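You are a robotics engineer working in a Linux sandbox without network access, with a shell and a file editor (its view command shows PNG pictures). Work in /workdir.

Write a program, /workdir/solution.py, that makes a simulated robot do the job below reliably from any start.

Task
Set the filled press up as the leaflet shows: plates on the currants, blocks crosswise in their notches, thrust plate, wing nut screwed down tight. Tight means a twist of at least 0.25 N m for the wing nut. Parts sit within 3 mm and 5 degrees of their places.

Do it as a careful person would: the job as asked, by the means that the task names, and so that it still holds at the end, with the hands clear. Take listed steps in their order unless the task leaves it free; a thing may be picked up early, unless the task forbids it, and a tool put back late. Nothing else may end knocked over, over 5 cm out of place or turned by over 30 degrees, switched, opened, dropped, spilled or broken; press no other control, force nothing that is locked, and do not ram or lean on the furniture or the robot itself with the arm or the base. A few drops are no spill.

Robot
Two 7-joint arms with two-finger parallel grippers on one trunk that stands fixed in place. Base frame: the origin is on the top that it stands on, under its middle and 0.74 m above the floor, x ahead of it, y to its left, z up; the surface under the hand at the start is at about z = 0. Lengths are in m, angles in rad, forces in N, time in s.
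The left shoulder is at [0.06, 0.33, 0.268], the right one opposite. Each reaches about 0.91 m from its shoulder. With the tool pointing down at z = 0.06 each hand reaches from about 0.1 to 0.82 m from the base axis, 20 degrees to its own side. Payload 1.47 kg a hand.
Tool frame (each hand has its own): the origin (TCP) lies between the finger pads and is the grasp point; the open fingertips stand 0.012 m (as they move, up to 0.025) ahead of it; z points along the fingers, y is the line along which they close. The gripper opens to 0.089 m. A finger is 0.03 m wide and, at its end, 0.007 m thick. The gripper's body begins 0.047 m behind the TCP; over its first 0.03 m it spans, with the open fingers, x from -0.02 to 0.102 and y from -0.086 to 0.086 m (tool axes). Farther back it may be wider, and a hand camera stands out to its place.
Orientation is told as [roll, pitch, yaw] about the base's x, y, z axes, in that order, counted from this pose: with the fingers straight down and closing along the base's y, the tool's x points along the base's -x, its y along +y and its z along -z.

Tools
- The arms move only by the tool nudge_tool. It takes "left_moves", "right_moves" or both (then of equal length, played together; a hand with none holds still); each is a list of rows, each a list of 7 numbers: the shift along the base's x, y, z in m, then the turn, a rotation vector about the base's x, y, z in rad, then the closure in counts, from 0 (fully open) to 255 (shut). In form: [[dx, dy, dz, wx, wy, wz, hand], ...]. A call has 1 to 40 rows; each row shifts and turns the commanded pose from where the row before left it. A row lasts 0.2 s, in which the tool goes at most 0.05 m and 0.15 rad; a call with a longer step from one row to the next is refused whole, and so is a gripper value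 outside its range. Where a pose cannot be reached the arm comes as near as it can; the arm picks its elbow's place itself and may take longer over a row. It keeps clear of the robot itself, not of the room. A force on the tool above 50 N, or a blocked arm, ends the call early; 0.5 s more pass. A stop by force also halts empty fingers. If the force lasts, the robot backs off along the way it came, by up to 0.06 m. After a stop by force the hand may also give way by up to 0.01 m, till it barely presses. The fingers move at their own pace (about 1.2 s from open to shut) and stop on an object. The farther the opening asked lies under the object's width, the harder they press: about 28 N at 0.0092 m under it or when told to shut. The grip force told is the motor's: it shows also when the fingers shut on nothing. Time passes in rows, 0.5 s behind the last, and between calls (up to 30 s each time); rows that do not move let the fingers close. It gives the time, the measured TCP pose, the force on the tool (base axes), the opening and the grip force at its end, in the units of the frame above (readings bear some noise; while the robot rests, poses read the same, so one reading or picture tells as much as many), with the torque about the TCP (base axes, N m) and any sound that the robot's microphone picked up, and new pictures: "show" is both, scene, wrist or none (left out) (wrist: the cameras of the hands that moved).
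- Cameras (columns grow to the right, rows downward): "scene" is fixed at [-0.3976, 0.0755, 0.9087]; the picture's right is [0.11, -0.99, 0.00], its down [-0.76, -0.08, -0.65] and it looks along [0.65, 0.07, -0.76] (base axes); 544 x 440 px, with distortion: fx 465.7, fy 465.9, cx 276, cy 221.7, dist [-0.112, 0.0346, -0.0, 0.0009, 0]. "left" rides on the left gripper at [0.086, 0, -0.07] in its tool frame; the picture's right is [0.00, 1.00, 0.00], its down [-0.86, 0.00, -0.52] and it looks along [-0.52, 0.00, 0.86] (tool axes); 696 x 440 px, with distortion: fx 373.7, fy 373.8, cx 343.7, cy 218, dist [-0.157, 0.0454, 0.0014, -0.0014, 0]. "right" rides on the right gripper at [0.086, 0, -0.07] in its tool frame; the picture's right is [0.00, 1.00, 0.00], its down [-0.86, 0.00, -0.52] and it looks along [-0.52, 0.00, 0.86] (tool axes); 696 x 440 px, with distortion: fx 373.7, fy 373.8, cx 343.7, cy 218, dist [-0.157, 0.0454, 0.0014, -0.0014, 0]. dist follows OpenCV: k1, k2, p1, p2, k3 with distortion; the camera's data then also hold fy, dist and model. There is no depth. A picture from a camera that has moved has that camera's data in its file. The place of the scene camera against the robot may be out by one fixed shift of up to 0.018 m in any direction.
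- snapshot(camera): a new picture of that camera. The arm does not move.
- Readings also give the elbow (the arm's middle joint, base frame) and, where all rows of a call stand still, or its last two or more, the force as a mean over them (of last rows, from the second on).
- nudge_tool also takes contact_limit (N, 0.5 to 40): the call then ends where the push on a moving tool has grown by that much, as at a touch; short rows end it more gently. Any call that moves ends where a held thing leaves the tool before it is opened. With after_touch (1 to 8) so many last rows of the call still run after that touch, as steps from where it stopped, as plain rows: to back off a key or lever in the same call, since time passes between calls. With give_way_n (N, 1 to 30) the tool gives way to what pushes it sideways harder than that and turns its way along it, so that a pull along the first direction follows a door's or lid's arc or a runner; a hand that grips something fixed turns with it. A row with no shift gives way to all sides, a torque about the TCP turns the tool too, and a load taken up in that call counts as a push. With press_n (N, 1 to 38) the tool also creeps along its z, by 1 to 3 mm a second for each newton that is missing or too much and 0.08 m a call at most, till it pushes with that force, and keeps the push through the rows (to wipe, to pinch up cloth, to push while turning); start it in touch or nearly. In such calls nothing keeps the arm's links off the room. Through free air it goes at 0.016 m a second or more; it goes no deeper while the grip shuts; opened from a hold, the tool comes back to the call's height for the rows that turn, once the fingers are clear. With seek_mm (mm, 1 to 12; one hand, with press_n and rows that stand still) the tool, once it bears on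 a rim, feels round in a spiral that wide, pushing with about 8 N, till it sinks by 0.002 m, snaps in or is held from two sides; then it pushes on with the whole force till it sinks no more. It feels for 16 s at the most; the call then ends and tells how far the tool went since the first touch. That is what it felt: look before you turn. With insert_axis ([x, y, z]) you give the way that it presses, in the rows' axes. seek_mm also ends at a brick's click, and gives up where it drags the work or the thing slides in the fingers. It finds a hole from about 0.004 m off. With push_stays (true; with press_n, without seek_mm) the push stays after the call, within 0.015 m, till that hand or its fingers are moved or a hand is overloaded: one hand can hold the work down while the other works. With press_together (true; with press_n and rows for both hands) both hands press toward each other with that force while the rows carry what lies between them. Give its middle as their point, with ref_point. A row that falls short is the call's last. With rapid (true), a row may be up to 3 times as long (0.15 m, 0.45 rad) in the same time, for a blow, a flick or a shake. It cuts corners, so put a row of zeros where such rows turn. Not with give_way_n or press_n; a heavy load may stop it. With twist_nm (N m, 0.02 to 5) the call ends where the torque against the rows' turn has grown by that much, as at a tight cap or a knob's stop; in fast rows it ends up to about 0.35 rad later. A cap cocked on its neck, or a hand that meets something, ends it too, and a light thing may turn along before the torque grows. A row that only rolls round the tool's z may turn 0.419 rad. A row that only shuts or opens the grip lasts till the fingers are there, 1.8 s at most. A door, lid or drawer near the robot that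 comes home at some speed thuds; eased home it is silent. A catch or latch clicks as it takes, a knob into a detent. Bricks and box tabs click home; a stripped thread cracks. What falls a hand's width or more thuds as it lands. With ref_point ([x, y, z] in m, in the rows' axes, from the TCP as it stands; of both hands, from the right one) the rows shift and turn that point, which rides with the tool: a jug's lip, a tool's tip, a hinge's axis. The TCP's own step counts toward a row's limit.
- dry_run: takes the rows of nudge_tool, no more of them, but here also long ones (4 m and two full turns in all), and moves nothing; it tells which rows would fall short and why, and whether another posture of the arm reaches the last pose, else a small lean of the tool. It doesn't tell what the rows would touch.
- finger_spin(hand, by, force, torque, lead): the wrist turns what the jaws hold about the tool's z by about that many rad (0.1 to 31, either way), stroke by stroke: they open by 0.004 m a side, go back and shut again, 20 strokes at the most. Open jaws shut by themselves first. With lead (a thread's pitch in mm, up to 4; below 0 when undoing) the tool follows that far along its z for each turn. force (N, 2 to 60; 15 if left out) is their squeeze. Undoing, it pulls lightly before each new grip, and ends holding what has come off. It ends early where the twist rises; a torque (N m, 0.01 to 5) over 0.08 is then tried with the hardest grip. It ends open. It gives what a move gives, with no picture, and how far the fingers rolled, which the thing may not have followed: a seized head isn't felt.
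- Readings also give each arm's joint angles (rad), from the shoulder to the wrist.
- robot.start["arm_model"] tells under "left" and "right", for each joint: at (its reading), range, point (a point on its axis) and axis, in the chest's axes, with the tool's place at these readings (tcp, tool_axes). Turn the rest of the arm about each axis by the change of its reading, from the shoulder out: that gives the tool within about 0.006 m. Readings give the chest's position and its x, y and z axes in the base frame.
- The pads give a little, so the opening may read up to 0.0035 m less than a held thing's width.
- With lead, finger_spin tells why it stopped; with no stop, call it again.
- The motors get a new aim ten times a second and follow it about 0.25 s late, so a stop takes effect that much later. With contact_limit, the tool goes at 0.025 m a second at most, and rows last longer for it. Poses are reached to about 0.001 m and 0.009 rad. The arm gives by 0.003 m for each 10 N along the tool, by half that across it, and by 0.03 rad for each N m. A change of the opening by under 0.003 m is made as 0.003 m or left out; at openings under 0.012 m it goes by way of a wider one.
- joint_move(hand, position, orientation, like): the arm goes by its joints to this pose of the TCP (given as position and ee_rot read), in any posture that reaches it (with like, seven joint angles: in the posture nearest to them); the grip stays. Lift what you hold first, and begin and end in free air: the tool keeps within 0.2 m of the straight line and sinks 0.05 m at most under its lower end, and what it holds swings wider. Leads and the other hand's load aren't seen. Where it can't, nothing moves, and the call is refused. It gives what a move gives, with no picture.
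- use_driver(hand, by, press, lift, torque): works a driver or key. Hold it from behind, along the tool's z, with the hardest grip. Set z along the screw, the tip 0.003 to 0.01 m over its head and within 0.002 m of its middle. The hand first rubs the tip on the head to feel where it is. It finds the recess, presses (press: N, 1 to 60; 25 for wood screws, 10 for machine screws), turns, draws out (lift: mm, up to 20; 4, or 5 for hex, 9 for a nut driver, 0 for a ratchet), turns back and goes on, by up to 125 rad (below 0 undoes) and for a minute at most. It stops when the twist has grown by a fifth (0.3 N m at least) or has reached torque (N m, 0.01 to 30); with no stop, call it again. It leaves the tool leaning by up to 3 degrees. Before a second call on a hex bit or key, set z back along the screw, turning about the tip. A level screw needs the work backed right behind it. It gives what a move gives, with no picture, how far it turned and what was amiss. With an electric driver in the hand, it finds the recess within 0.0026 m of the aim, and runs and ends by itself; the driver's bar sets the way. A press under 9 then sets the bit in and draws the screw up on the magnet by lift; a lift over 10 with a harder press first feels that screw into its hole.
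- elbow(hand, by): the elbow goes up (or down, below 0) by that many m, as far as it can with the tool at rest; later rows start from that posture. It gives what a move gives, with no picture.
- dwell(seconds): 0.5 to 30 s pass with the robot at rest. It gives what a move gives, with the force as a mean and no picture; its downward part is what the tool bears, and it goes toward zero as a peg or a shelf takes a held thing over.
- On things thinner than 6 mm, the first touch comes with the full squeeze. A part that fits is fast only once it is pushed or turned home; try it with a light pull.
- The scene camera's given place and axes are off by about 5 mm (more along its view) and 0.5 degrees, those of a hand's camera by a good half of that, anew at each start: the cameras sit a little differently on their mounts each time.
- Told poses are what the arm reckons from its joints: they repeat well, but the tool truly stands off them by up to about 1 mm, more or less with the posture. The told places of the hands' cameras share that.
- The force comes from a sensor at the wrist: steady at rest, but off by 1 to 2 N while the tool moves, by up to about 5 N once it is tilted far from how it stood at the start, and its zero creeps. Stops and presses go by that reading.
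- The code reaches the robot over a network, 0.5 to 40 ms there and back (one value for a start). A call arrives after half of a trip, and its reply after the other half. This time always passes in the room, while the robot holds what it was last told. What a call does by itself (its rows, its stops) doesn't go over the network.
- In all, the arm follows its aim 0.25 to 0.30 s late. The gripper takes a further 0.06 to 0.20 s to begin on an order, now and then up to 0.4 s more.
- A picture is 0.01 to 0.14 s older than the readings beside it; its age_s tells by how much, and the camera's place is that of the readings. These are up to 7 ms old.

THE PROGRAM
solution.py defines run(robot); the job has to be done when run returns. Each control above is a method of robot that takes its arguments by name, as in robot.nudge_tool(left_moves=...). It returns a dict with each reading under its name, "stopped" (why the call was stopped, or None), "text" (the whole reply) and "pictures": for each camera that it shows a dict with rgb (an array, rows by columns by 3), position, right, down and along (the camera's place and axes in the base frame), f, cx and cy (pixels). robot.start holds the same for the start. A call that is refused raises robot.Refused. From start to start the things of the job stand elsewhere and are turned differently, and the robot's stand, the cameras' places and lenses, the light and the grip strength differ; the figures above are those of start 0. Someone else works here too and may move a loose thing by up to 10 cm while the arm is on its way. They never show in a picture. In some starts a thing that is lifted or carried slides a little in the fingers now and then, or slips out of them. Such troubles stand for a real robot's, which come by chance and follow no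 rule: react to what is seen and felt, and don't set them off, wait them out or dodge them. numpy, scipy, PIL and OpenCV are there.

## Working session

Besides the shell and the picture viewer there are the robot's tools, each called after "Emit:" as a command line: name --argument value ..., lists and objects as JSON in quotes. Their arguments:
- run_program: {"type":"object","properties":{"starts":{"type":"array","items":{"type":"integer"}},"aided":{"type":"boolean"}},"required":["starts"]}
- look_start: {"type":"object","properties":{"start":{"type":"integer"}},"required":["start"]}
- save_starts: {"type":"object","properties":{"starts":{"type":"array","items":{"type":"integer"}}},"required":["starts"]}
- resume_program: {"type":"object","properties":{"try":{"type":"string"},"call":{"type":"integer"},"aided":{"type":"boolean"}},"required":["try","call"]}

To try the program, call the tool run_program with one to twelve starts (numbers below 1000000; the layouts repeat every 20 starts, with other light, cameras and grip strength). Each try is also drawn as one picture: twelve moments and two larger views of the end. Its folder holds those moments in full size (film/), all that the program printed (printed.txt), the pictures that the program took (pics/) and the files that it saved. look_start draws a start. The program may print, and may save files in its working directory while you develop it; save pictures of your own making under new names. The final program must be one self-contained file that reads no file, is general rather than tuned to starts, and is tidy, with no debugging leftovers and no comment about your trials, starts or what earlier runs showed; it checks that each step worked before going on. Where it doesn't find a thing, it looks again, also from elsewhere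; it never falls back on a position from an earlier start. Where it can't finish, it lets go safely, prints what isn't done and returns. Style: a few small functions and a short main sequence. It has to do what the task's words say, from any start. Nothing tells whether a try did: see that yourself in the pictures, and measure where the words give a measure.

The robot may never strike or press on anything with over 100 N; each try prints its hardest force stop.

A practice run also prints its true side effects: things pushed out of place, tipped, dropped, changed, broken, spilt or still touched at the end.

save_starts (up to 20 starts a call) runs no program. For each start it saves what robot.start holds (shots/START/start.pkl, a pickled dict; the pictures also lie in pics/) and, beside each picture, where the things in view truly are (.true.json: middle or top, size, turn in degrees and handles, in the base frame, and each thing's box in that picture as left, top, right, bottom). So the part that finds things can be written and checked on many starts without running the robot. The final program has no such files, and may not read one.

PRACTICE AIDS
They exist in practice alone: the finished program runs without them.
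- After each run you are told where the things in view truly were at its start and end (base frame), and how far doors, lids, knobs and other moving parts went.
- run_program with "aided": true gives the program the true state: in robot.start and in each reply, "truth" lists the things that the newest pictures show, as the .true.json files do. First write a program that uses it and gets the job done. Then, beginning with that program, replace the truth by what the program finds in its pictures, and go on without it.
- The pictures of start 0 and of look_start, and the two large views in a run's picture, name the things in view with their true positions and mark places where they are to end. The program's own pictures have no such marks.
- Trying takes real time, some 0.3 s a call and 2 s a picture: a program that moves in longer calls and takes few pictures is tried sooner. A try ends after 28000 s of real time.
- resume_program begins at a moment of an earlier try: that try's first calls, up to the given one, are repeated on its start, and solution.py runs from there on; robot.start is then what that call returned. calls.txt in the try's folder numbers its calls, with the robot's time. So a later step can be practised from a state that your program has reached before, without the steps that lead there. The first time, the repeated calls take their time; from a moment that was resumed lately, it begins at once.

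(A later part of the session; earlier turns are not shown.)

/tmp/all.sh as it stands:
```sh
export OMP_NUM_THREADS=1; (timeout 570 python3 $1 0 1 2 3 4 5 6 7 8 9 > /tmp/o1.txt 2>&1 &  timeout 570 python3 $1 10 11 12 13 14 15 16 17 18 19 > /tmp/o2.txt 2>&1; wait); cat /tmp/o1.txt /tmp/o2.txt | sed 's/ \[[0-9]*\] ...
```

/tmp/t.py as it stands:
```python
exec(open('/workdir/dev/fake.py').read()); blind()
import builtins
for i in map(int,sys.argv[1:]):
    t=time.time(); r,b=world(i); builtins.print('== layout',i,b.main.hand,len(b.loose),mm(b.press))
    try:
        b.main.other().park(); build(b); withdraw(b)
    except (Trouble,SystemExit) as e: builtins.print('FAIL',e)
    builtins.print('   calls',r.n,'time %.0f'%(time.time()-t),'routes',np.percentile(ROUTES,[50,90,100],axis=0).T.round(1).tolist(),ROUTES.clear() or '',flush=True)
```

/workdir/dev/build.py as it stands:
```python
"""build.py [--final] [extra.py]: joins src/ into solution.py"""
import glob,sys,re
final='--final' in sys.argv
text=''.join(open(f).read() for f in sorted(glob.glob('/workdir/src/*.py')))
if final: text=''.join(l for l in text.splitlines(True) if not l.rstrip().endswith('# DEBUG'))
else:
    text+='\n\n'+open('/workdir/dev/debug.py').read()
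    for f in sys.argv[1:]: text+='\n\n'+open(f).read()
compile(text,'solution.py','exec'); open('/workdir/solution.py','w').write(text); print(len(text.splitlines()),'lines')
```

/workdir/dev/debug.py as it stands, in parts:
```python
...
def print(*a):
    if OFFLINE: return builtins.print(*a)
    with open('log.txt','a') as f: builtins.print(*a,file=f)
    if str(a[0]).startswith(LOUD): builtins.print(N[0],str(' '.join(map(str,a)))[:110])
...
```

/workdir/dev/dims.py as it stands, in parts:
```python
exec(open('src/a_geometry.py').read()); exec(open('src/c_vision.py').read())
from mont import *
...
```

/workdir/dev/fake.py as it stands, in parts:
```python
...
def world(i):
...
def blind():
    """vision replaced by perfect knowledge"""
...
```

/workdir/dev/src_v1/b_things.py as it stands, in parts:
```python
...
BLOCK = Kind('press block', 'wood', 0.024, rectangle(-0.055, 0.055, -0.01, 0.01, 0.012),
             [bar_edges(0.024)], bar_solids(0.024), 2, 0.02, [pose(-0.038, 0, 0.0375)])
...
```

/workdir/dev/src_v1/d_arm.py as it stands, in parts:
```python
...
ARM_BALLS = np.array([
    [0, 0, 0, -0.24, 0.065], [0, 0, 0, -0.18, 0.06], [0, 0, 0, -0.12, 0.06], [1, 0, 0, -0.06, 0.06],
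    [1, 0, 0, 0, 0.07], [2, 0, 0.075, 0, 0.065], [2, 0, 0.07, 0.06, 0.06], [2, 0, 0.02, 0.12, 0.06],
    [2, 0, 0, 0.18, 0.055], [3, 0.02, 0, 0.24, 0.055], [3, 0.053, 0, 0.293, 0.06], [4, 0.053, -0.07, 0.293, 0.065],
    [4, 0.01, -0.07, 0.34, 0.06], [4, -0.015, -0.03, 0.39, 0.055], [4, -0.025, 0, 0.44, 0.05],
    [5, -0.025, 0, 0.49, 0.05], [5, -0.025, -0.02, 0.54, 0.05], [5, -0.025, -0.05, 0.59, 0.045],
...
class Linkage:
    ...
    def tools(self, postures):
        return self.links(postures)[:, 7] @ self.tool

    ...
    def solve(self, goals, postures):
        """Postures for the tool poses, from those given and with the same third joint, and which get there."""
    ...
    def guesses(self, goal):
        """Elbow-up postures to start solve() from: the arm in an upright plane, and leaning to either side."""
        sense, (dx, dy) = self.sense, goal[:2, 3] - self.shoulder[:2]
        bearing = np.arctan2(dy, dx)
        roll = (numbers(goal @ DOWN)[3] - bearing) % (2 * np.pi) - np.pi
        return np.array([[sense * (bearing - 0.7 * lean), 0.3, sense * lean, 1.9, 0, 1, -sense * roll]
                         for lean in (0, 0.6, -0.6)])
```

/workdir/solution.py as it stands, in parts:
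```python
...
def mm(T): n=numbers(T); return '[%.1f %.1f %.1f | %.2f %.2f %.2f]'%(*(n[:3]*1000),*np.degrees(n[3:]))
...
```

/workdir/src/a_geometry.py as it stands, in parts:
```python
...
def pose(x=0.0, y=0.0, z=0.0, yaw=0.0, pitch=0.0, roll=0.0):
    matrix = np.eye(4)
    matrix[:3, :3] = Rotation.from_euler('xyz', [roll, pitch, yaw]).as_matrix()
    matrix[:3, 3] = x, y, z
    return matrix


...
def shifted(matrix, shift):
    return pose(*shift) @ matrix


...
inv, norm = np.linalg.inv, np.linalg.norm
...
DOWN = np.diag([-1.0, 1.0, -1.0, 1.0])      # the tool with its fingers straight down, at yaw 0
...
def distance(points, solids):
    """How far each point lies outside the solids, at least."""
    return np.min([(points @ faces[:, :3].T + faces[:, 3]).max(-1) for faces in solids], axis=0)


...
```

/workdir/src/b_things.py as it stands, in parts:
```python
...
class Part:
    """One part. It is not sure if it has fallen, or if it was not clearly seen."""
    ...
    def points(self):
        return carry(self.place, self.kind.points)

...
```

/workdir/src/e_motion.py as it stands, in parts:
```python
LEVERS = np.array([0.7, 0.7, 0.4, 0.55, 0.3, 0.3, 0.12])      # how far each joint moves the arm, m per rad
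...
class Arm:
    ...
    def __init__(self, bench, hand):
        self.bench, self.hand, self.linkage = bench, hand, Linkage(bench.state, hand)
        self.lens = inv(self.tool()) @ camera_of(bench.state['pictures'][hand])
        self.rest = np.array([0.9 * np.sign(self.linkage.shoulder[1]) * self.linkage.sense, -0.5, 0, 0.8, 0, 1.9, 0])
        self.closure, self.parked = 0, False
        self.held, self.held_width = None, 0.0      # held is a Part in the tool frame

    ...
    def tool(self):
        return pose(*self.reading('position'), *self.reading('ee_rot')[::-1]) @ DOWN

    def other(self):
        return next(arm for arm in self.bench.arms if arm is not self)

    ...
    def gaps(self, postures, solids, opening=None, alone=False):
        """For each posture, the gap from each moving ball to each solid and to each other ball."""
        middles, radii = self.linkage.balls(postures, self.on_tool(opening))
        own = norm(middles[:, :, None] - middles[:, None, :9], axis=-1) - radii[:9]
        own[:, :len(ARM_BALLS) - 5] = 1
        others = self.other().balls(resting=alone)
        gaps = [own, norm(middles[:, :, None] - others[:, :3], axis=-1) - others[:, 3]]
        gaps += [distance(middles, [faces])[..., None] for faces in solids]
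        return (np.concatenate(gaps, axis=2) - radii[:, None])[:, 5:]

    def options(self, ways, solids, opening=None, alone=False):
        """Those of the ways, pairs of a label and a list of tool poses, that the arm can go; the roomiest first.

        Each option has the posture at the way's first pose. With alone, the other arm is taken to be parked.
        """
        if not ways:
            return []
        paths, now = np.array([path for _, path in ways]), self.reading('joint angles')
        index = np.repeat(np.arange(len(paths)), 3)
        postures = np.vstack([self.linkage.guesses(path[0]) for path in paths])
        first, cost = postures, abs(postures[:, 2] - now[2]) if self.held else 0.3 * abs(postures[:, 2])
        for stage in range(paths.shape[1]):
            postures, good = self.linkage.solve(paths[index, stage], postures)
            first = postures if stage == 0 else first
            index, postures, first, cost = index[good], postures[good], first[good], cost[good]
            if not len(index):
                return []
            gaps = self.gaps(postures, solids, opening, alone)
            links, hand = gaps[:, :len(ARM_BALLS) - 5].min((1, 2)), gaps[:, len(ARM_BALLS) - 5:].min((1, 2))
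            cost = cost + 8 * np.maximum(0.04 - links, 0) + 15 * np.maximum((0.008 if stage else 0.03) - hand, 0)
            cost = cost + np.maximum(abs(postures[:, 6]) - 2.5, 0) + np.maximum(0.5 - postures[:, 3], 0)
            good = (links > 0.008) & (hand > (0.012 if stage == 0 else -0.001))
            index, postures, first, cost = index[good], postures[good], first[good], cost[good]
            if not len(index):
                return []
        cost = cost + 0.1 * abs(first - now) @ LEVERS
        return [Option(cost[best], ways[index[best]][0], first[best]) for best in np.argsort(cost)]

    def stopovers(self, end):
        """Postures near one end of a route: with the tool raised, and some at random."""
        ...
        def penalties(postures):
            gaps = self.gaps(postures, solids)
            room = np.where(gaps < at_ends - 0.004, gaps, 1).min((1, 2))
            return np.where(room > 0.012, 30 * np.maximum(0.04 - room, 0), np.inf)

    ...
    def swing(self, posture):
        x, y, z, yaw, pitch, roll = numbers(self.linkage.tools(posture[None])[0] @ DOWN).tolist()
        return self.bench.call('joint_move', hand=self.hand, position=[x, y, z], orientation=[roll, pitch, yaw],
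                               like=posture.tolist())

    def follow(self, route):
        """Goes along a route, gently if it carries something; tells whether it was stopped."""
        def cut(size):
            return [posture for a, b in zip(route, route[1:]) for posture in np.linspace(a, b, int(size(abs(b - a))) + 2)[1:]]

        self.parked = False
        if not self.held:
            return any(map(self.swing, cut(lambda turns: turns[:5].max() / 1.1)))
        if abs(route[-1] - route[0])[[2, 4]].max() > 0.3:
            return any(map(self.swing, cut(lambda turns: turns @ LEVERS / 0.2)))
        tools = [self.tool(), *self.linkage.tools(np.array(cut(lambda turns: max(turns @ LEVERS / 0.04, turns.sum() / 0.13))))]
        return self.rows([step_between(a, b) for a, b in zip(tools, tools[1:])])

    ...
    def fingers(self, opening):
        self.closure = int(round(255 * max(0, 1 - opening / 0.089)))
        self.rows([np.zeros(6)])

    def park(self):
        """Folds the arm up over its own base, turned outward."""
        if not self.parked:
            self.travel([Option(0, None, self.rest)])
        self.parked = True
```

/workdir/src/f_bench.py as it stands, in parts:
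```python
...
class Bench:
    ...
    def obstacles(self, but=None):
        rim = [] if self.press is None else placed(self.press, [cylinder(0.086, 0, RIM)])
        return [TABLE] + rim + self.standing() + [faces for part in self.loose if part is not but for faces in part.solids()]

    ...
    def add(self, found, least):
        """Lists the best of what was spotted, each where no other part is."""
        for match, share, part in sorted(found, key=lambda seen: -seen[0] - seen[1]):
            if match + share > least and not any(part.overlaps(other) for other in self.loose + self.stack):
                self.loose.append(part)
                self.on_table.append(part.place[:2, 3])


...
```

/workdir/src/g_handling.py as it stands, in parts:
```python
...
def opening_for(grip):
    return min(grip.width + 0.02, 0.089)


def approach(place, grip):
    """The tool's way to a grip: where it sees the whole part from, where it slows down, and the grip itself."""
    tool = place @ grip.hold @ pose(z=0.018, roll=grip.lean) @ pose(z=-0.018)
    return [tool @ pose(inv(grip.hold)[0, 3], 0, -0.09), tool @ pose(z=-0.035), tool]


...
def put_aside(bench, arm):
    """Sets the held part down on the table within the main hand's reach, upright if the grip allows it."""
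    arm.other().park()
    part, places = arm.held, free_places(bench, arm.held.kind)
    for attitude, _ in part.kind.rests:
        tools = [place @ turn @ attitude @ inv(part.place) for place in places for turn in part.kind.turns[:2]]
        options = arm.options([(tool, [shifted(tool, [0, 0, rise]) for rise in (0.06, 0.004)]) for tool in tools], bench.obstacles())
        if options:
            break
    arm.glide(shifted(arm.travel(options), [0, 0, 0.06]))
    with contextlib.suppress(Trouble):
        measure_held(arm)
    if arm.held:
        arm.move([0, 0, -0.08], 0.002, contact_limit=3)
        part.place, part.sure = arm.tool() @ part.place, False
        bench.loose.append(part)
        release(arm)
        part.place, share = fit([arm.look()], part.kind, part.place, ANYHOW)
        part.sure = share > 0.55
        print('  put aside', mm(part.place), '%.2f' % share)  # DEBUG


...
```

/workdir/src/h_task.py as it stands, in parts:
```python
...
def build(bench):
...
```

```bash
cd /workdir; cat /tmp/o2.txt | cut -c1-200 | tail; ps aux | grep python | head; ls src; sed -n '/def stopovers/,/def swing/p' src/e_motion.py
```

```text
agent     3981  0.0  0.0   4320  2680 ?        S    11:45   0:00 grep python
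a_geometry.py
b_things.py
c_vision.py
d_arm.py
e_motion.py
f_bench.py
g_handling.py
h_task.py
    def stopovers(self, end):
        """Postures near one end of a route: with the tool raised, and some at random."""
        tool = self.linkage.tools(end[None])[0]
        out = (tool[:3, 3] - self.linkage.shoulder) * [1, 1, 0]
        lifts = [shifted(tool, out * pull * (0.4 / norm(out) - 1) + [0, 0, max(0.06, level - tool[2, 3])])
                 for level, pull in itertools.product((0, 0.25, 0.35, 0.48), (0, 0.5, 1))]
        raised, good = self.linkage.solve(lifts, [end] * len(lifts))
        nudges = np.random.default_rng(0).normal(size=(40, 7)) * [1, 1, 0, 1, 0.3, 1, 2] * np.linspace(0.04, 0.4, 40)[:, None]
        return np.vstack([raised[good], np.clip(end + nudges, *self.linkage.range.T)])

    def route(self, goal):
        """Postures that lead to the goal with room all the way; none if there is no such way."""
        ends = np.array([self.reading('joint angles'), goal])
        nodes, solids = np.vstack([ends, *map(self.stopovers, ends)]), self.bench.obstacles()
        at_ends = self.gaps(ends, solids).min(0)

        def penalties(postures):
            gaps = self.gaps(postures, solids)
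            room = np.where(gaps < at_ends - 0.004, gaps, 1).min((1, 2))
            return np.where(room > 0.012, 30 * np.maximum(0.04 - room, 0), np.inf)

        lengths, penalty = abs(nodes[:, None] - nodes) @ LEVERS + 0.1, penalties(nodes)
        costs, checked = lengths + np.maximum.outer(penalty, penalty), set()
        while len(checked) < 300:
            total, towards = dijkstra(costs, indices=1, return_predecessors=True)
            if np.isinf(total[0]):
                break
            way = [0]
            while way[-1] != 1:
                way.append(towards[way[-1]])
            legs = set(zip(way, way[1:])) - checked
            if not legs:
                return list(nodes[way])
            for a, b in legs:
                costs[a, b] = costs[b, a] = lengths[a, b] + penalties(np.linspace(nodes[a], nodes[b], int(lengths[a, b] / 0.02))).max()
            checked |= legs
        return []

    def swing(self, posture):
```

```bash
cd /workdir && python3 - <<'EOF'
p='src/e_motion.py'; s=open(p).read()
old=s[s.index("        lengths, penalty = abs"):s.index("    def swing")]
new='''        lengths, penalty = abs(nodes[:, None] - nodes) @ LEVERS + 0.1, penalties(nodes)
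        costs, checked, best = lengths + np.maximum.outer(penalty, penalty), set(), (np.inf, [])
        while len(checked) < 250:
            least, towards = dijkstra(costs, indices=1, return_predecessors=True)
            if best[0] <= least[0] + 1e-6 + 0.02 * len(checked):
                break
            way = [0]
            while way[-1] != 1:
                way.append(towards[way[-1]])
            for a, b in set(zip(way, way[1:])) - checked:
                checked.add((a, b))
                costs[a, b] = costs[b, a] = lengths[a, b] + penalties(np.linspace(nodes[a], nodes[b], int(lengths[a, b] / 0.02))).max()
            best = min(best, (costs[way[:-1], way[1:]].sum(), way))
        return list(nodes[best[1]])

'''
s=s.replace(old,new)
s=s.replace("np.vstack([ends, *map(self.stopovers, ends)])","np.vstack([ends, *self.trail, *map(self.stopovers, ends)])")
s=s.replace("self.closure, self.parked = 0, False","self.closure, self.parked, self.trail = 0, False, []")
s=s.replace("        self.parked = False\n        if not self.held","        self.parked, self.trail = False, route\n        if not self.held")
old=s[s.index("        own = norm(middles"):s.index("    def options")]
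new='''        middles = middles.astype(np.float32)
        balls = np.concatenate([middles[:, :9], np.tile(np.float32(others[:, :3]), (len(middles), 1, 1))], axis=1)
        apart = (middles ** 2).sum(2)[..., None] + (balls ** 2).sum(2)[:, None] - 2 * middles @ balls.swapaxes(1, 2)
        gaps = [np.sqrt(abs(apart)) - np.float32(np.r_[radii[:9], others[:, 3]])]
        gaps[0][:, :len(ARM_BALLS) - 5, :9] = 1
        gaps += [distance(middles, [np.float32(faces)])[..., None] for faces in solids]
        return (np.concatenate(gaps, axis=2) - np.float32(radii[:, None]))[:, 5:]

'''
s=s.replace(old,"        others = self.other().balls(resting=alone)\n"+new)
open(p,'w').write(s)

p='src/a_geometry.py'; s=open(p).read()
s=s.replace("    return np.min([(points @ faces[:, :3].T + faces[:, 3]).max(-1) for faces in solids], axis=0)",
"    flat = points.reshape(-1, 3).T\n    return np.min([(faces[:, :3] @ flat + faces[:, 3:]).max(0) for faces in solids], axis=0).reshape(points.shape[:-1])")
open(p,'w').write(s)
EOF
cat > /tmp/t2.py <<'EOF'
exec(open('/workdir/dev/fake.py').read()); blind()
import cProfile,pstats
r,b=world(int(sys.argv[1])); b.main.other().park()
pr=cProfile.Profile(); pr.enable()
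try: build(b)
except BaseException as e: print('Not',e)
pr.disable(); pstats.Stats(pr).sort_stats('tottime').print_stats(6)
EOF
export OMP_NUM_THREADS=1; (timeout 200 python3 -u /tmp/t2.py 10 > /tmp/o1.txt 2>&1 &  timeout 200 python3 -u /tmp/t.py 17 19 > /tmp/o2.txt 2>&1; wait); cat /tmp/o1.txt /tmp/o2.txt | sed 's/ \[[0-9]*\]$//' | awk '/^==/{delete s} !s[$0]++' | cut -c1-200
```

```text
BRING left wing nut  [755.0 578.0 0.0 | 39.00 0.00 0.00]
  put aside [690.8 495.8 0.0 | -120.00 0.00 0.00] 1.00
         2572895 function calls (2572586 primitive calls) in 8.908 seconds

   Ordered by: internal time
   List reduced from 355 to 6 due to restriction <6>
   ncalls  tottime  percall  cumtime  percall filename:lineno(function)
    32908    1.131    0.000    1.742    0.000 /workdir/src/a_geometry.py:88(distance)
      685    1.063    0.002    3.645    0.005 /workdir/src/e_motion.py:48(gaps)
      524    0.864    0.002    3.739    0.007 /workdir/src/d_arm.py:70(solve)
    19524    0.850    0.000    0.850    0.000 {built-in method numpy._core._multiarray_umath.c_einsum}
   110443    0.594    0.000    0.594    0.000 {method 'reduce' of 'numpy.ufunc' objects}
     6564    0.560    0.000    0.949    0.000 /workdir/src/d_arm.py:50(links)
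== layout 17 left 10 [450.0 -35.0 0.0 | 180.00 0.00 0.00]
BRING right pressing plate  [689.3 -126.5 0.0 | -34.00 0.00 0.00]
  put aside [631.9 70.0 0.0 | 120.00 0.00 0.00] 1.00
BRING left press block  [128.0 6.0 0.0 | -137.00 0.00 0.00]
  put aside [180.0 -35.0 0.0 | 60.00 0.00 0.00] 1.00
FAIL neither [320.0 -2.0 0.0 | -114.00 0.00 0.00]
   calls 142 time 6 routes [[0.1, 0.2, 0.8], [3.0, 3.0, 3.0]] 
== layout 19 left 10 [380.0 255.0 0.0 | -135.00 0.00 0.00]
BRING left pressing plate  [526.4 304.5 0.0 | -148.00 0.00 0.00]
  put aside [561.9 360.0 0.0 | 120.00 0.00 0.00] 1.00
BRING left press block  [168.0 258.0 0.0 | -41.00 0.00 0.00]
  put aside [146.2 120.0 0.0 | 180.00 0.00 0.00] 1.00
BRING left press block  [214.0 299.0 0.0 | 124.00 0.00 0.00]
     no way: 377 ['bn', 'bring_near', 'put_aside'] [227.0 307.8 65.6 | -56.00 0.00 -17.19] [-0.5336 -0.668   0.6     3.0287  0.5817  1.0608  1.6909] [ 0.3842 -0.482   0.6     2.8615  0.4039  0.7292  0
Trying again: the left arm finds no clear way.
     no way: 377 ['build', 'attempt', 'put_aside'] [227.0 307.8 65.6 | -56.00 0.00 -17.19] [-0.5336 -0.668   0.6     3.0287  0.5817  1.0608  1.6909] [ 0.3842 -0.482   0.6     2.8615  0.4039  0.7292  0
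```

```bash
cd /workdir && cat > /tmp/t2.py <<'EOF'
exec(open('/workdir/dev/fake.py').read()); blind()
import builtins; P=builtins.print
def names(b,arm,but=None): 
    return ['own%d'%i for i in range(9)]+['oth%d'%i for i in range(len(arm.other().balls()))]+['sol%d'%i for i in range(len(b.obstacles(but)))]
def show(b,arm,q0,q1):
    Q=np.linspace(q0,q1,8); g=arm.gaps(Q,b.obstacles()); e=g[[0,-1]].min(0); nm=names(b,arm)
    for q,x in zip(Q,g):
        y=np.where(x<e-0.004,x,1); i,j=np.unravel_index(y.argmin(),y.shape); i2,j2=np.unravel_index(x.argmin(),x.shape); P('   ',q.round(2),'%.3f'%y.min(),i+5,nm[j],'| %.3f'%x.min(),i2+5,nm[j2])
r,b=world(17); b.main.other().park(); part=[p for p in b.loose if abs(p.place[1,3]+0.002)<0.002][0]; b.loose=[part]
for a in b.arms:
  nm=names(b,a,part); out=[]
  for g in BLOCK.tops:
    path=approach(part.place,g); Q=a.linkage.guesses(path[0]); res=[]
    for k in range(3):
        q=Q[k:k+1]; w=[]
        for T in path:
            q,ok=a.linkage.solve([T],q); x=a.gaps(q,b.obstacles(part),0.04,True)[0]; i,j=np.unravel_index(x.argmin(),x.shape); w.append((round(float(x.min()),3) if ok[0] else -1,int(i+5),nm[j]))
        out.append((min(w)[0],mm(g.hold@DOWN),g.lean,k,w))
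  for o in sorted(out,key=lambda o:-o[0])[:4]: P(a.hand,o)
r,b=world(19); a=b.main; a.other().park(); b.loose=[]; q=np.array([-0.5336,-0.668,0.6,3.0287,0.5817,1.0608,1.6909]); a.swing(q); a.fingers(0.02)
a.held=Part(BLOCK,inv(a.tool())@pose(0.214,0.299,0.033,np.radians(124)))
for s in a.stopovers(q)[:6]: P(mm(a.linkage.tools(s[None])[0]@DOWN)); show(b,a,q,s)
EOF
python3 /tmp/t2.py | cut -c1-220 | head -50
```

```text
left (-0.002, '[-42.0 0.0 33.0 | 0.00 0.00 0.00]', -0.3, 0, [(0.026, 28, 'sol1'), (0.01, 28, 'sol1'), (-0.002, 27, 'sol9')])
left (-0.002, '[-42.0 0.0 33.0 | 0.00 0.00 0.00]', -0.3, 1, [(0.026, 28, 'sol1'), (0.01, 28, 'sol1'), (-0.002, 27, 'sol9')])
left (-0.002, '[-42.0 0.0 33.0 | 0.00 0.00 0.00]', -0.3, 2, [(0.026, 28, 'sol1'), (0.01, 28, 'sol1'), (-0.002, 27, 'sol9')])
left (-0.002, '[-42.0 0.0 33.0 | 180.00 0.00 0.00]', 0.3, 0, [(0.026, 35, 'sol1'), (0.01, 35, 'sol1'), (-0.002, 34, 'sol9')])
right (-0.002, '[-42.0 0.0 33.0 | 0.00 0.00 0.00]', -0.3, 0, [(0.026, 28, 'sol1'), (0.01, 28, 'sol1'), (-0.002, 27, 'sol9')])
right (-0.002, '[-42.0 0.0 33.0 | 0.00 0.00 0.00]', -0.3, 1, [(0.026, 28, 'sol1'), (0.01, 28, 'sol1'), (-0.002, 27, 'sol9')])
right (-0.002, '[-42.0 0.0 33.0 | 0.00 0.00 0.00]', -0.3, 2, [(0.026, 28, 'sol1'), (0.01, 28, 'sol1'), (-0.002, 27, 'sol9')])
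right (-0.003, '[42.0 -0.0 33.0 | -0.00 0.00 0.00]', -0.3, 0, [(0.026, 28, 'sol1'), (0.019, 23, 'sol10'), (-0.003, 25, 'sol10')])
[227.0 307.8 125.7 | -56.01 -0.00 -17.18]
    [-0.53 -0.67  0.6   3.03  0.58  1.06  1.69] 1.000 5 own0 | 0.002 38 sol1
    [-0.55 -0.7   0.6   3.01  0.58  1.11  1.68] 0.361 9 sol12 | 0.004 38 sol1
    [-0.57 -0.74  0.6   3.    0.57  1.16  1.68] 1.000 5 own0 | 0.012 29 sol1
    [-0.58 -0.78  0.6   2.99  0.57  1.2   1.67] 0.313 10 sol1 | 0.012 29 sol1
    [-0.6  -0.81  0.6   2.97  0.56  1.25  1.66] 0.275 8 sol9 | 0.015 29 sol1
    [-0.61 -0.85  0.6   2.96  0.56  1.3   1.66] 0.285 17 sol2 | 0.024 29 sol1
    [-0.63 -0.88  0.6   2.94  0.56  1.35  1.65] 0.327 11 sol1 | 0.026 55 sol9
    [-0.65 -0.92  0.6   2.93  0.55  1.4   1.64] 1.000 5 own0 | 0.027 28 sol1
[341.8 292.5 125.7 | -56.01 -0.00 -17.18]
    [-0.53 -0.67  0.6   3.03  0.58  1.06  1.69] 1.000 5 own0 | 0.002 38 sol1
    [-0.54 -0.62  0.6   2.97  0.55  1.07  1.72] -0.002 29 sol1 | -0.002 29 sol1
    [-0.55 -0.57  0.6   2.91  0.52  1.07  1.75] -0.003 28 sol1 | -0.003 28 sol1
    [-0.56 -0.53  0.6   2.85  0.5   1.08  1.78] -0.016 28 sol1 | -0.016 28 sol1
    [-0.57 -0.48  0.6   2.79  0.47  1.09  1.81] -0.023 71 sol8 | -0.023 71 sol1
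    [-0.58 -0.43  0.6   2.73  0.44  1.1   1.84] -0.039 71 sol1 | -0.039 71 sol1
    [-0.59 -0.38  0.6   2.67  0.41  1.1   1.86] -0.051 55 sol1 | -0.051 55 sol1
    [-0.6  -0.34  0.6   2.61  0.38  1.11  1.89] 1.000 5 own0 | -0.043 54 sol1
[456.5 277.2 125.7 | -56.01 -0.00 -17.18]
    [-0.53 -0.67  0.6   3.03  0.58  1.06  1.69] 1.000 5 own0 | 0.002 38 sol1
    [-0.54 -0.56  0.6   2.91  0.52  1.06  1.76] -0.005 29 sol1 | -0.005 29 sol1
    [-0.54 -0.45  0.6   2.8   0.45  1.06  1.82] -0.030 28 sol1 | -0.030 28 sol1
    [-0.54 -0.33  0.6   2.68  0.39  1.07  1.88] -0.043 71 sol1 | -0.043 71 sol1
    [-0.54 -0.22  0.6   2.57  0.33  1.07  1.95] -0.057 55 sol1 | -0.057 55 sol1
    [-0.54 -0.11  0.6   2.45  0.26  1.07  2.01] -0.050 54 sol1 | -0.050 54 sol1
    [-0.55 -0.    0.6   2.34  0.2   1.07  2.08] -0.045 74 sol1 | -0.045 74 sol1
    [-0.55  0.11  0.6   2.22  0.13  1.07  2.14] 1.000 5 own0 | -0.037 82 sol1
[227.0 307.8 250.0 | -56.01 -0.00 -17.18]
    [-0.53 -0.67  0.6   3.03  0.58  1.06  1.69] 1.000 5 own0 | 0.002 38 sol1
    [-0.61 -0.74  0.6   2.97  0.57  1.18  1.65] 0.007 29 sol1 | 0.007 29 sol1
    [-0.68 -0.81  0.6   2.91  0.56  1.31  1.61] 0.017 28 sol1 | 0.017 28 sol1
    [-0.75 -0.88  0.6   2.84  0.55  1.43  1.57] 0.019 71 sol1 | 0.019 71 sol1
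    [-0.82 -0.95  0.6   2.78  0.53  1.55  1.53] 0.021 55 sol1 | 0.021 55 sol1
    [-0.9  -1.02  0.6   2.72  0.52  1.67  1.49] 0.034 55 sol1 | 0.016 35 own5
    [-0.97 -1.09  0.6   2.66  0.51  1.79  1.45] 0.058 54 sol1 | 0.007 35 own5
    [-1.04 -1.16  0.6   2.6   0.5   1.92  1.41] 1.000 5 own0 | 0.003 35 own5
[341.8 292.5 250.0 | -56.01 -0.00 -17.18]
    [-0.53 -0.67  0.6   3.03  0.58  1.06  1.69] 1.000 5 own0 | 0.002 38 sol1
    [-0.56 -0.65  0.6   2.93  0.56  1.13  1.71] 0.004 29 sol1 | 0.004 29 sol1
    [-0.59 -0.64  0.6   2.84  0.53  1.2   1.73] -0.010 28 sol1 | -0.010 28 sol1
    [-0.62 -0.62  0.6   2.74  0.5   1.27  1.76] -0.019 55 sol1 | -0.019 55 sol1
    [-0.65 -0.6   0.6   2.65  0.48  1.34  1.78] -0.002 59 sol1 | -0.002 59 sol1
```

```bash
cd /workdir && python3 - <<'EOF'
p='src/e_motion.py'; s=open(p).read()
old=s[s.index("    def stopovers"):s.index("    def route")]
new='''    def stopovers(self, end):
        """Postures near one end of a route: with the tool raised straight, and raised, shifted and turned at random."""
        tool = self.linkage.tools(end[None])[0]
        out = (tool[:3, 3] - self.linkage.shoulder) * [1, 1, 0]
        tools = [shifted(tool, out * pull * (0.4 / norm(out) - 1) + [0, 0, max(0.06, level - tool[2, 3])])
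                 for level, pull in itertools.product((0, 0.25, 0.35, 0.48), (0, 0.5, 1))]
        draws = np.random.default_rng(0).uniform(-1, 1, (80, 6)) * np.linspace(0.2, 1, 80)[:, None]
        tools += [shifted(tool, [0.2 * x, 0.2 * y, 0.05 + 0.3 * abs(z)]) @ pose(0, 0, 0, yaw, 0.5 * pitch, 0.5 * roll)
                  for x, y, z, yaw, pitch, roll in draws]
        postures, good = self.linkage.solve(tools, [end] * len(tools))
        return postures[good]

'''
s=s.replace(old,new)
s=s.replace("np.maximum(abs(postures[:, 6]) - 2.5, 0) + np.maximum(0.5 - postures[:, 3], 0)","np.maximum(abs(postures[:, [3, 6]] - [1.65, 0]) - [1.15, 2.5], 0).sum(1)")
open(p,'w').write(s)
p='src/g_handling.py'; s=open(p).read()
s=s.replace("min(grip.width + 0.02, 0.089)","grip.width + 0.014"); open(p,'w').write(s)
EOF
sed -i 's/python3 \$1/python3 -u $1/g; s/570/400/g' /tmp/all.sh; bash /tmp/all.sh /tmp/t.py | grep -v "put aside" | sed 's/ 0.00 0.00\]/]/'
```

```text
== layout 0 left 10 [350.0 220.0 0.0 | -135.00]
BRING left press block  [141.0 192.0 0.0 | 133.00]
BRING left press block  [310.0 354.0 0.0 | -78.00]
BRING left press block  [53.0 -180.0 0.0 | 91.00]
   calls 210 time 12 routes [[0.1, 0.3, 0.4], [3.0, 3.0, 3.0]] 
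== layout 1 left 10 [410.0 220.0 0.0 | -135.00]
BRING right press block  [280.0 273.0 0.0 | 99.00]
   calls 192 time 10 routes [[0.2, 0.4, 0.6], [3.0, 3.0, 3.0]] 
== layout 2 left 10 [415.0 220.0 0.0 | -135.00]
   calls 168 time 8 routes [[0.2, 0.4, 0.5], [3.0, 3.0, 3.0]] 
== layout 3 left 10 [415.0 215.0 0.0 | -135.00]
   calls 173 time 8 routes [[0.2, 0.4, 0.7], [3.0, 3.0, 4.0]] 
== layout 4 left 10 [450.0 -40.0 0.0 | 180.00]
BRING left press block  [130.0 31.0 0.0 | -168.00]
BRING left press block  [98.0 -197.0 0.0 | 124.00]
BRING left thrust plate  [801.0 79.0 0.0 | -169.00]
BRING right wing nut  [841.0 -153.0 0.0 | -3.00]
   calls 239 time 12 routes [[0.1, 0.3, 0.5], [3.0, 3.0, 3.0]] 
== layout 5 left 10 [415.0 220.0 0.0 | -135.00]
BRING left press block  [114.0 -175.0 0.0 | 58.00]
BRING left press block  [215.0 315.0 0.0 | 69.00]
   calls 197 time 11 routes [[0.1, 0.4, 0.4], [3.0, 3.0, 4.0]] 
== layout 6 left 10 [415.0 220.0 0.0 | -135.00]
   calls 171 time 7 routes [[0.1, 0.3, 0.4], [3.0, 3.0, 3.0]] 
== layout 7 left 10 [450.0 -40.0 0.0 | 180.00]
BRING left press block  [196.0 -320.0 0.0 | -113.00]
BRING left thrust plate  [868.0 75.0 0.0 | -142.00]
BRING right wing nut  [894.0 -99.0 0.0 | -178.00]
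   calls 224 time 14 routes [[0.2, 0.4, 1.4], [3.0, 3.0, 4.0]] 
== layout 8 left 10 [415.0 215.0 0.0 | -135.00]
BRING right press block  [82.0 59.0 0.0 | 112.00]
   calls 192 time 10 routes [[0.2, 0.4, 0.9], [3.0, 3.0, 4.0]] 
== layout 9 left 10 [415.0 225.0 0.0 | -135.00]
BRING left wing nut  [785.0 483.0 0.0 | 27.00]
   calls 191 time 10 routes [[0.2, 0.4, 0.5], [3.0, 3.0, 3.0]] 
== layout 10 left 10 [415.0 220.0 0.0 | -135.00]
BRING left wing nut  [755.0 578.0 0.0 | 39.00]
   calls 186 time 11 routes [[0.2, 0.5, 1.5], [3.0, 3.0, 5.0]] 
== layout 11 left 10 [345.0 150.0 0.0 | -135.00]
BRING left press block  [197.0 73.0 0.0 | 38.00]
   calls 185 time 8 routes [[0.1, 0.3, 0.6], [3.0, 3.0, 3.0]] 
== layout 12 left 10 [380.0 185.0 0.0 | -135.00]
BRING left press block  [161.0 -161.0 0.0 | -117.00]
BRING right press block  [205.0 207.0 0.0 | 20.00]
   calls 207 time 11 routes [[0.2, 0.3, 0.6], [3.0, 3.0, 5.0]] 
== layout 13 left 10 [415.0 220.0 0.0 | -135.00]
   calls 173 time 8 routes [[0.2, 0.4, 0.6], [3.0, 3.0, 3.0]] 
== layout 14 left 10 [410.0 225.0 0.0 | -135.00]
   calls 171 time 6 routes [[0.2, 0.3, 0.3], [3.0, 3.0, 3.0]] 
== layout 15 left 10 [415.0 220.0 0.0 | -135.00]
   calls 171 time 8 routes [[0.2, 0.3, 0.7], [3.0, 3.0, 3.0]] 
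== layout 16 left 10 [350.0 220.0 0.0 | -135.00]
BRING left press block  [89.0 -167.0 0.0 | 100.00]
BRING left press block  [184.0 349.0 0.0 | -97.00]
BRING left press block  [107.0 190.0 0.0 | -18.00]
   calls 223 time 12 routes [[0.1, 0.4, 0.9], [3.0, 3.0, 3.0]] 
== layout 17 left 10 [450.0 -35.0 0.0 | 180.00]
BRING right pressing plate  [689.3 -126.5 0.0 | -34.00]
BRING left press block  [128.0 6.0 0.0 | -137.00]
BRING left press block  [320.0 -2.0 0.0 | -114.00]
BRING left thrust plate  [804.0 37.0 0.0 | 14.00]
  !! nudge short left [669.5 91.7 125.1 | 30.00 25.78 -0.00] [ 0.246   1.3274  0.      0.2354  0.3218  1.8859 -2.3187]
   calls 234 time 12 routes [[0.2, 0.3, 0.4], [3.0, 3.0, 4.0]] 
== layout 18 left 10 [450.0 -45.0 0.0 | 180.00]
BRING left press block  [147.0 -181.0 0.0 | -82.00]
BRING right press block  [324.0 51.0 0.0 | -37.00]
BRING left wing nut  [780.0 -129.0 0.0 | -72.00]
  !! nudge short left [689.0 159.0 109.5 | 60.00 51.57 -0.00] [-0.0184  1.4175  0.      0.2937  0.7841  1.8791 -2.0379]
   calls 217 time 14 routes [[0.2, 0.3, 0.3], [3.0, 3.0, 4.0]] 
== layout 19 left 10 [380.0 255.0 0.0 | -135.00]
BRING left pressing plate  [526.4 304.5 0.0 | -148.00]
BRING right press block  [168.0 258.0 0.0 | -41.00]
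BRING left press block  [214.0 299.0 0.0 | 124.00]
   calls 230 time 26 routes [[0.2, 2.2, 3.2], [3.0, 3.0, 4.0]] 
```

```bash
cd /workdir && python3 - <<'EOF'
p='src/g_handling.py'; s=open(p).read()
s=s.replace("options = arm.options([(tool, [shifted(tool, [0, 0, rise]) for rise in (0.06, 0.004)]) for tool in tools], bench.obstacles())",
"ways = [(tool, [shifted(tool, [0, 0, 0.06]), shifted(tool, [0, 0, 0.004]), tool @ pose(z=-0.1)]) for tool in tools]\n        options = arm.options(ways, bench.obstacles())")
open(p,'w').write(s)
EOF
python3 dev/build.py
```

```text
1368 lines
```

Emit:
run_program --starts '[22,4]'

```text
start 22: the program crashed; ended at 41 s after 22 calls; force stops 0; side effects: none; picture: runs/018_start22/film.png
truly, at the start (base frame, m): pressing plate middle [0.431, 0.384, 0.016], turned 135.0 degrees; pressing plate middle [0.542, 0.452, 0.016], turned -14.0 degrees; press block middle [0.22, 0.17, 0.012], turned 129.0 degrees; press block middle [0.275, 0.353, 0.012], turned 64.0 degrees; press block middle [0.185, 0.062, 0.012], turned -55.0 degrees; press block middle [0.096, -0.129, 0.012], turned -5.0 degrees; press block middle [0.394, -0.088, 0.012], turned -57.0 degrees; press block middle [0.289, -0.14, 0.012], turned 119.0 degrees; thrust plate middle [0.737, 0.495, 0.009], turned -19.0 degrees; wing nut middle [0.629, 0.553, 0.018], turned -93.0 degrees; juice dish middle [0.417, 0.078, 0.013], turned -135.0 degrees
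truly, at the end (base frame, m): pressing plate middle [0.431, 0.384, 0.016], turned 135.0 degrees; pressing plate middle [0.542, 0.452, 0.016], turned -14.0 degrees; press block middle [0.22, 0.17, 0.012], turned 129.0 degrees; press block middle [0.275, 0.353, 0.012], turned 64.0 degrees; press block middle [0.185, 0.062, 0.012], turned -55.0 degrees; press block middle [0.096, -0.129, 0.012], turned -5.0 degrees; press block middle [0.394, -0.088, 0.012], turned -57.0 degrees; press block middle [0.289, -0.14, 0.012], turned 119.0 degrees; thrust plate middle [0.737, 0.495, 0.009], turned -19.0 degrees; wing nut middle [0.629, 0.553, 0.018], turned -93.0 degrees; juice dish middle [0.417, 0.078, 0.013], turned -135.0 degrees; leaflet middle [0.815, 0.235, 0.133], turned -129.0 degrees
Traceback (most recent call last):
  File "solution.py", line 1323, in run
    survey(bench)
    ~~~~~~^^^^^^^
  File "solution.py", line 891, in survey
    bench.notice(view)
    ~~~~~~~~~~~~^^^^^^
  File "solution.py", line 808, in notice
    found += [(1, share, part)] * (share > 0.5)
             ~~~~~~~~~~~~~~~~~~~^~~~~~~~~~~~~~~
TypeError: can't multiply sequence by non-int of type 'numpy.bool'

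start 4: the program crashed; ended at 41 s after 22 calls; force stops 0; side effects: none; picture: runs/018_start4/film.png
truly, at the start (base frame, m): pressing plate middle [0.658, -0.007, 0.016], turned -19.0 degrees; pressing plate middle [0.643, -0.126, 0.016], turned 174.0 degrees; press block middle [0.226, 0.146, 0.012], turned -105.0 degrees; press block middle [0.431, 0.18, 0.012], turned 110.0 degrees; press block middle [0.251, -0.003, 0.012], turned -130.0 degrees; press block middle [0.222, -0.281, 0.012], turned -37.0 degrees; press block middle [0.13, 0.031, 0.012], turned -168.0 degrees; press block middle [0.098, -0.197, 0.012], turned 124.0 degrees; thrust plate middle [0.801, 0.079, 0.009], turned -169.0 degrees; wing nut middle [0.841, -0.153, 0.018], turned -3.0 degrees; juice dish middle [0.35, -0.14, 0.013], turned 180.0 degrees
truly, at the end (base frame, m): pressing plate middle [0.658, -0.007, 0.016], turned -19.0 degrees; pressing plate middle [0.643, -0.126, 0.016], turned 174.0 degrees; press block middle [0.226, 0.146, 0.012], turned -105.0 degrees; press block middle [0.431, 0.18, 0.012], turned 110.0 degrees; press block middle [0.251, -0.003, 0.012], turned -130.0 degrees; press block middle [0.222, -0.281, 0.012], turned -37.0 degrees; press block middle [0.13, 0.031, 0.012], turned -168.0 degrees; press block middle [0.098, -0.197, 0.012], turned 124.0 degrees; thrust plate middle [0.801, 0.079, 0.009], turned -169.0 degrees; wing nut middle [0.841, -0.153, 0.018], turned -3.0 degrees; juice dish middle [0.35, -0.14, 0.013], turned 180.0 degrees
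Traceback (most recent call last):
  File "solution.py", line 1323, in run
    survey(bench)
    ~~~~~~^^^^^^^
  File "solution.py", line 891, in survey
    bench.notice(view)
    ~~~~~~~~~~~~^^^^^^
  File "solution.py", line 808, in notice
    found += [(1, share, part)] * (share > 0.5)
             ~~~~~~~~~~~~~~~~~~~^~~~~~~~~~~~~~~
TypeError: can't multiply sequence by non-int of type 'numpy.bool'
```

```bash
cd /workdir && sed -i 's/found += \[(1, share, part)\] \* (share > 0.5)/found += [(1, share, part)] if share > 0.5 else []/' src/f_bench.py && grep -n "\] \* (" src/*.py; cat runs/018_*/log.txt; python3 dev/build.py
```

```text
src/c_vision.py:193:            starts = [guess] + [guess @ centre @ HALF_TURN @ inv(centre)] * (kind is PLATE or not upright)
furniture 0.6744627 1.188064
wall 0.8779009 [287.1 429.9 0.0 | -45.00 0.00 0.00]
press 0.94 [417.0 218.4 0.0 | -135.18 0.00 0.00] mount [1.1 2.2 -0.5 | -0.06 0.00 -0.12]
furniture 0.6910281 1.0818446
wall 0.67836237 [196.0 428.0 0.0 | 0.00 0.00 0.00]
press 0.94 [449.8 -40.5 -0.0 | -179.93 0.00 0.00] mount [0.6 -0.9 -1.3 | -0.07 -0.16 0.09]
1368 lines
```

Emit:
run_program --starts '[22,4]'

```text
start 22: the program ran to its end; ended at 1195 s after 422 calls; force stops 0; side effects: none; picture: runs/019_start22/film.png
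truly, at the start (base frame, m): pressing plate middle [0.431, 0.384, 0.016], turned 135.0 degrees; pressing plate middle [0.542, 0.452, 0.016], turned -14.0 degrees; press block middle [0.22, 0.17, 0.012], turned 129.0 degrees; press block middle [0.275, 0.353, 0.012], turned 64.0 degrees; press block middle [0.185, 0.062, 0.012], turned -55.0 degrees; press block middle [0.096, -0.129, 0.012], turned -5.0 degrees; press block middle [0.394, -0.088, 0.012], turned -57.0 degrees; press block middle [0.289, -0.14, 0.012], turned 119.0 degrees; thrust plate middle [0.737, 0.495, 0.009], turned -19.0 degrees; wing nut middle [0.629, 0.553, 0.018], turned -93.0 degrees; juice dish middle [0.417, 0.078, 0.013], turned -135.0 degrees
truly, at the end (base frame, m): pressing plate middle [0.393, 0.243, 0.14], turned 45.0 degrees; pressing plate middle [0.442, 0.195, 0.14], turned -135.0 degrees; press block middle [0.221, 0.169, 0.012], turned 132.0 degrees; press block middle [0.316, 0.378, 0.01], turned 86.0 degrees; press block middle [0.439, 0.196, 0.172], turned -135.0 degrees; press block middle [0.44, 0.242, 0.158], turned -45.0 degrees; press block middle [0.394, 0.196, 0.158], turned 135.0 degrees; thrust plate middle [0.737, 0.495, 0.009], turned -19.0 degrees; wing nut middle [0.629, 0.553, 0.018], turned -93.0 degrees
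53 SLIP pressing plate [53] [501.9 370.4 176.8 | 112.51 0.52 -5.80]
53 Trying again: the pressing plate slipped out of the fingers.
68 SLIP pressing plate [68] [482.5 369.4 35.8 | 110.70 0.00 0.00]
68 Trying again: the pressing plate slipped out of the fingers.
164 Trying again: the press block was not between the fingers.
187 SLIP press block [187] [312.1 363.1 89.5 | 64.13 -0.49 0.39]
187 Trying again: the press block slipped out of the fingers.
194 BRING left press block tipped [185.0 61.6 25.1 | 124.68 0.20 179.13] [194]
217 Trying again: the press block cannot be made out in the fingers.
232 BRING left press block tipped [182.3 -15.2 24.4 | 0.13 1.07 179.87] [232]
319 SLIP press block [319] [221.1 172.2 35.2 | -51.11 0.00 -8.71]
319 Trying again: the press block slipped out of the fingers.
326 BRING left press block tipped [220.2 169.0 24.0 | -48.16 0.05 -179.84] [326]
329 Trying again: the press block is no longer where it was.
336 BRING left press block tipped [220.4 169.1 23.6 | -48.15 0.22 -179.93] [336]
339 Trying again: the press block is no longer where it was.
346 BRING left press block tipped [220.2 169.0 23.7 | 131.84 -0.07 179.86] [346]
349 Trying again: the press block is no longer where it was.
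356 BRING left press block tipped [220.4 169.1 23.3 | -48.16 0.19 -179.71] [356]
359 Trying again: the press block is no longer where it was.
366 BRING left press block tipped [220.4 169.0 23.7 | -48.11 0.06 -179.97] [366]
369 Trying again: the press block is no longer where it was.
376 BRING left press block tipped [220.4 169.1 23.9 | -48.08 0.14 -179.73] [376]
379 Trying again: the press block is no longer where it was.
386 BRING left press block tipped [220.2 168.9 23.8 | -48.13 0.08 -179.81] [386]
389 Trying again: the press block is no longer where it was.
396 BRING left press block tipped [220.3 169.3 23.7 | -48.10 0.13 -179.86] [396]
399 Trying again: the press block is no longer where it was.
406 BRING left press block tipped [220.5 169.0 23.8 | -48.16 0.17 179.99] [406]
409 Trying again: the press block is no longer where it was.
416 BRING left press block tipped [220.4 168.9 23.7 | -48.09 0.07 -179.62] [416]
419 Trying again: the press block is no longer where it was.
419 Not done: the blocks from layer 2 up, the thrust plate and the wing nut are not in place.

start 4: the program ran to its end; ended at 3142 s after 997 calls; force stops 0; side effects: none; picture: runs/019_start4/film.png
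truly, at the start (base frame, m): pressing plate middle [0.658, -0.007, 0.016], turned -19.0 degrees; pressing plate middle [0.643, -0.126, 0.016], turned 174.0 degrees; press block middle [0.226, 0.146, 0.012], turned -105.0 degrees; press block middle [0.431, 0.18, 0.012], turned 110.0 degrees; press block middle [0.251, -0.003, 0.012], turned -130.0 degrees; press block middle [0.222, -0.281, 0.012], turned -37.0 degrees; press block middle [0.13, 0.031, 0.012], turned -168.0 degrees; press block middle [0.098, -0.197, 0.012], turned 124.0 degrees; thrust plate middle [0.801, 0.079, 0.009], turned -169.0 degrees; wing nut middle [0.841, -0.153, 0.018], turned -3.0 degrees; juice dish middle [0.35, -0.14, 0.013], turned 180.0 degrees
truly, at the end (base frame, m): pressing plate middle [0.45, -0.006, 0.14], turned 0.0 degrees; pressing plate middle [0.45, -0.075, 0.14], turned 180.0 degrees; press block middle [0.45, -0.009, 0.172], turned 180.0 degrees; press block middle [0.482, -0.04, 0.158], turned -90.0 degrees; press block middle [0.418, -0.04, 0.158], turned -90.0 degrees; press block middle [0.45, -0.072, 0.172], turned 0.0 degrees; press block middle [0.419, -0.04, 0.186], turned -90.0 degrees; press block middle [0.483, -0.04, 0.186], turned 90.0 degrees; thrust plate middle [0.45, -0.041, 0.207], turned 122.0 degrees; wing nut middle [0.45, -0.04, 0.245], turned 58.0 degrees
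33 Trying again: the pressing plate was not between the fingers.
160 BRING left press block  [129.4 30.9 0.0 | -167.99 0.00 0.00] [160]
197 BRING left press block  [102.1 -196.5 -0.0 | 124.29 0.00 0.00] [197]
236 BRING left thrust plate  [800.5 79.1 0.0 | -0.48 0.00 0.00] [236]
256 Trying again: the thrust plate lies otherwise than it seemed.
259 Trying again: the thrust plate lies otherwise than it seemed.
269 SLIP thrust plate [269] [671.5 -6.5 138.0 | 122.26 -0.03 -7.77]
269 Trying again: the thrust plate slipped out of the fingers.
285 SLIP thrust plate [285] [651.1 20.5 144.3 | 61.28 -0.31 0.16]
285 Trying again: the thrust plate slipped out of the fingers.
311 BRING right wing nut  [840.7 -152.2 -0.0 | 177.52 0.00 0.00] [311]
358 SLIP wing nut [358] [450.8 -39.8 261.9 | 30.06 0.11 -0.14]
358 Trying again: the wing nut slipped out of the fingers.
410 Trying again: a wing nut is nowhere to be seen.
456 Trying again: a wing nut is nowhere to be seen.
500 Trying again: a wing nut is nowhere to be seen.
546 Trying again: a wing nut is nowhere to be seen.
592 Trying again: a wing nut is nowhere to be seen.
636 Trying again: a wing nut is nowhere to be seen.
680 Trying again: a wing nut is nowhere to be seen.
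725 Trying again: a wing nut is nowhere to be seen.
770 Trying again: a wing nut is nowhere to be seen.
815 Trying again: a wing nut is nowhere to be seen.
860 Trying again: a wing nut is nowhere to be seen.
904 Trying again: a wing nut is nowhere to be seen.
949 Trying again: a wing nut is nowhere to be seen.
995 Trying again: a wing nut is nowhere to be seen.
995 Not done: the wing nut is not on the spindle.
```

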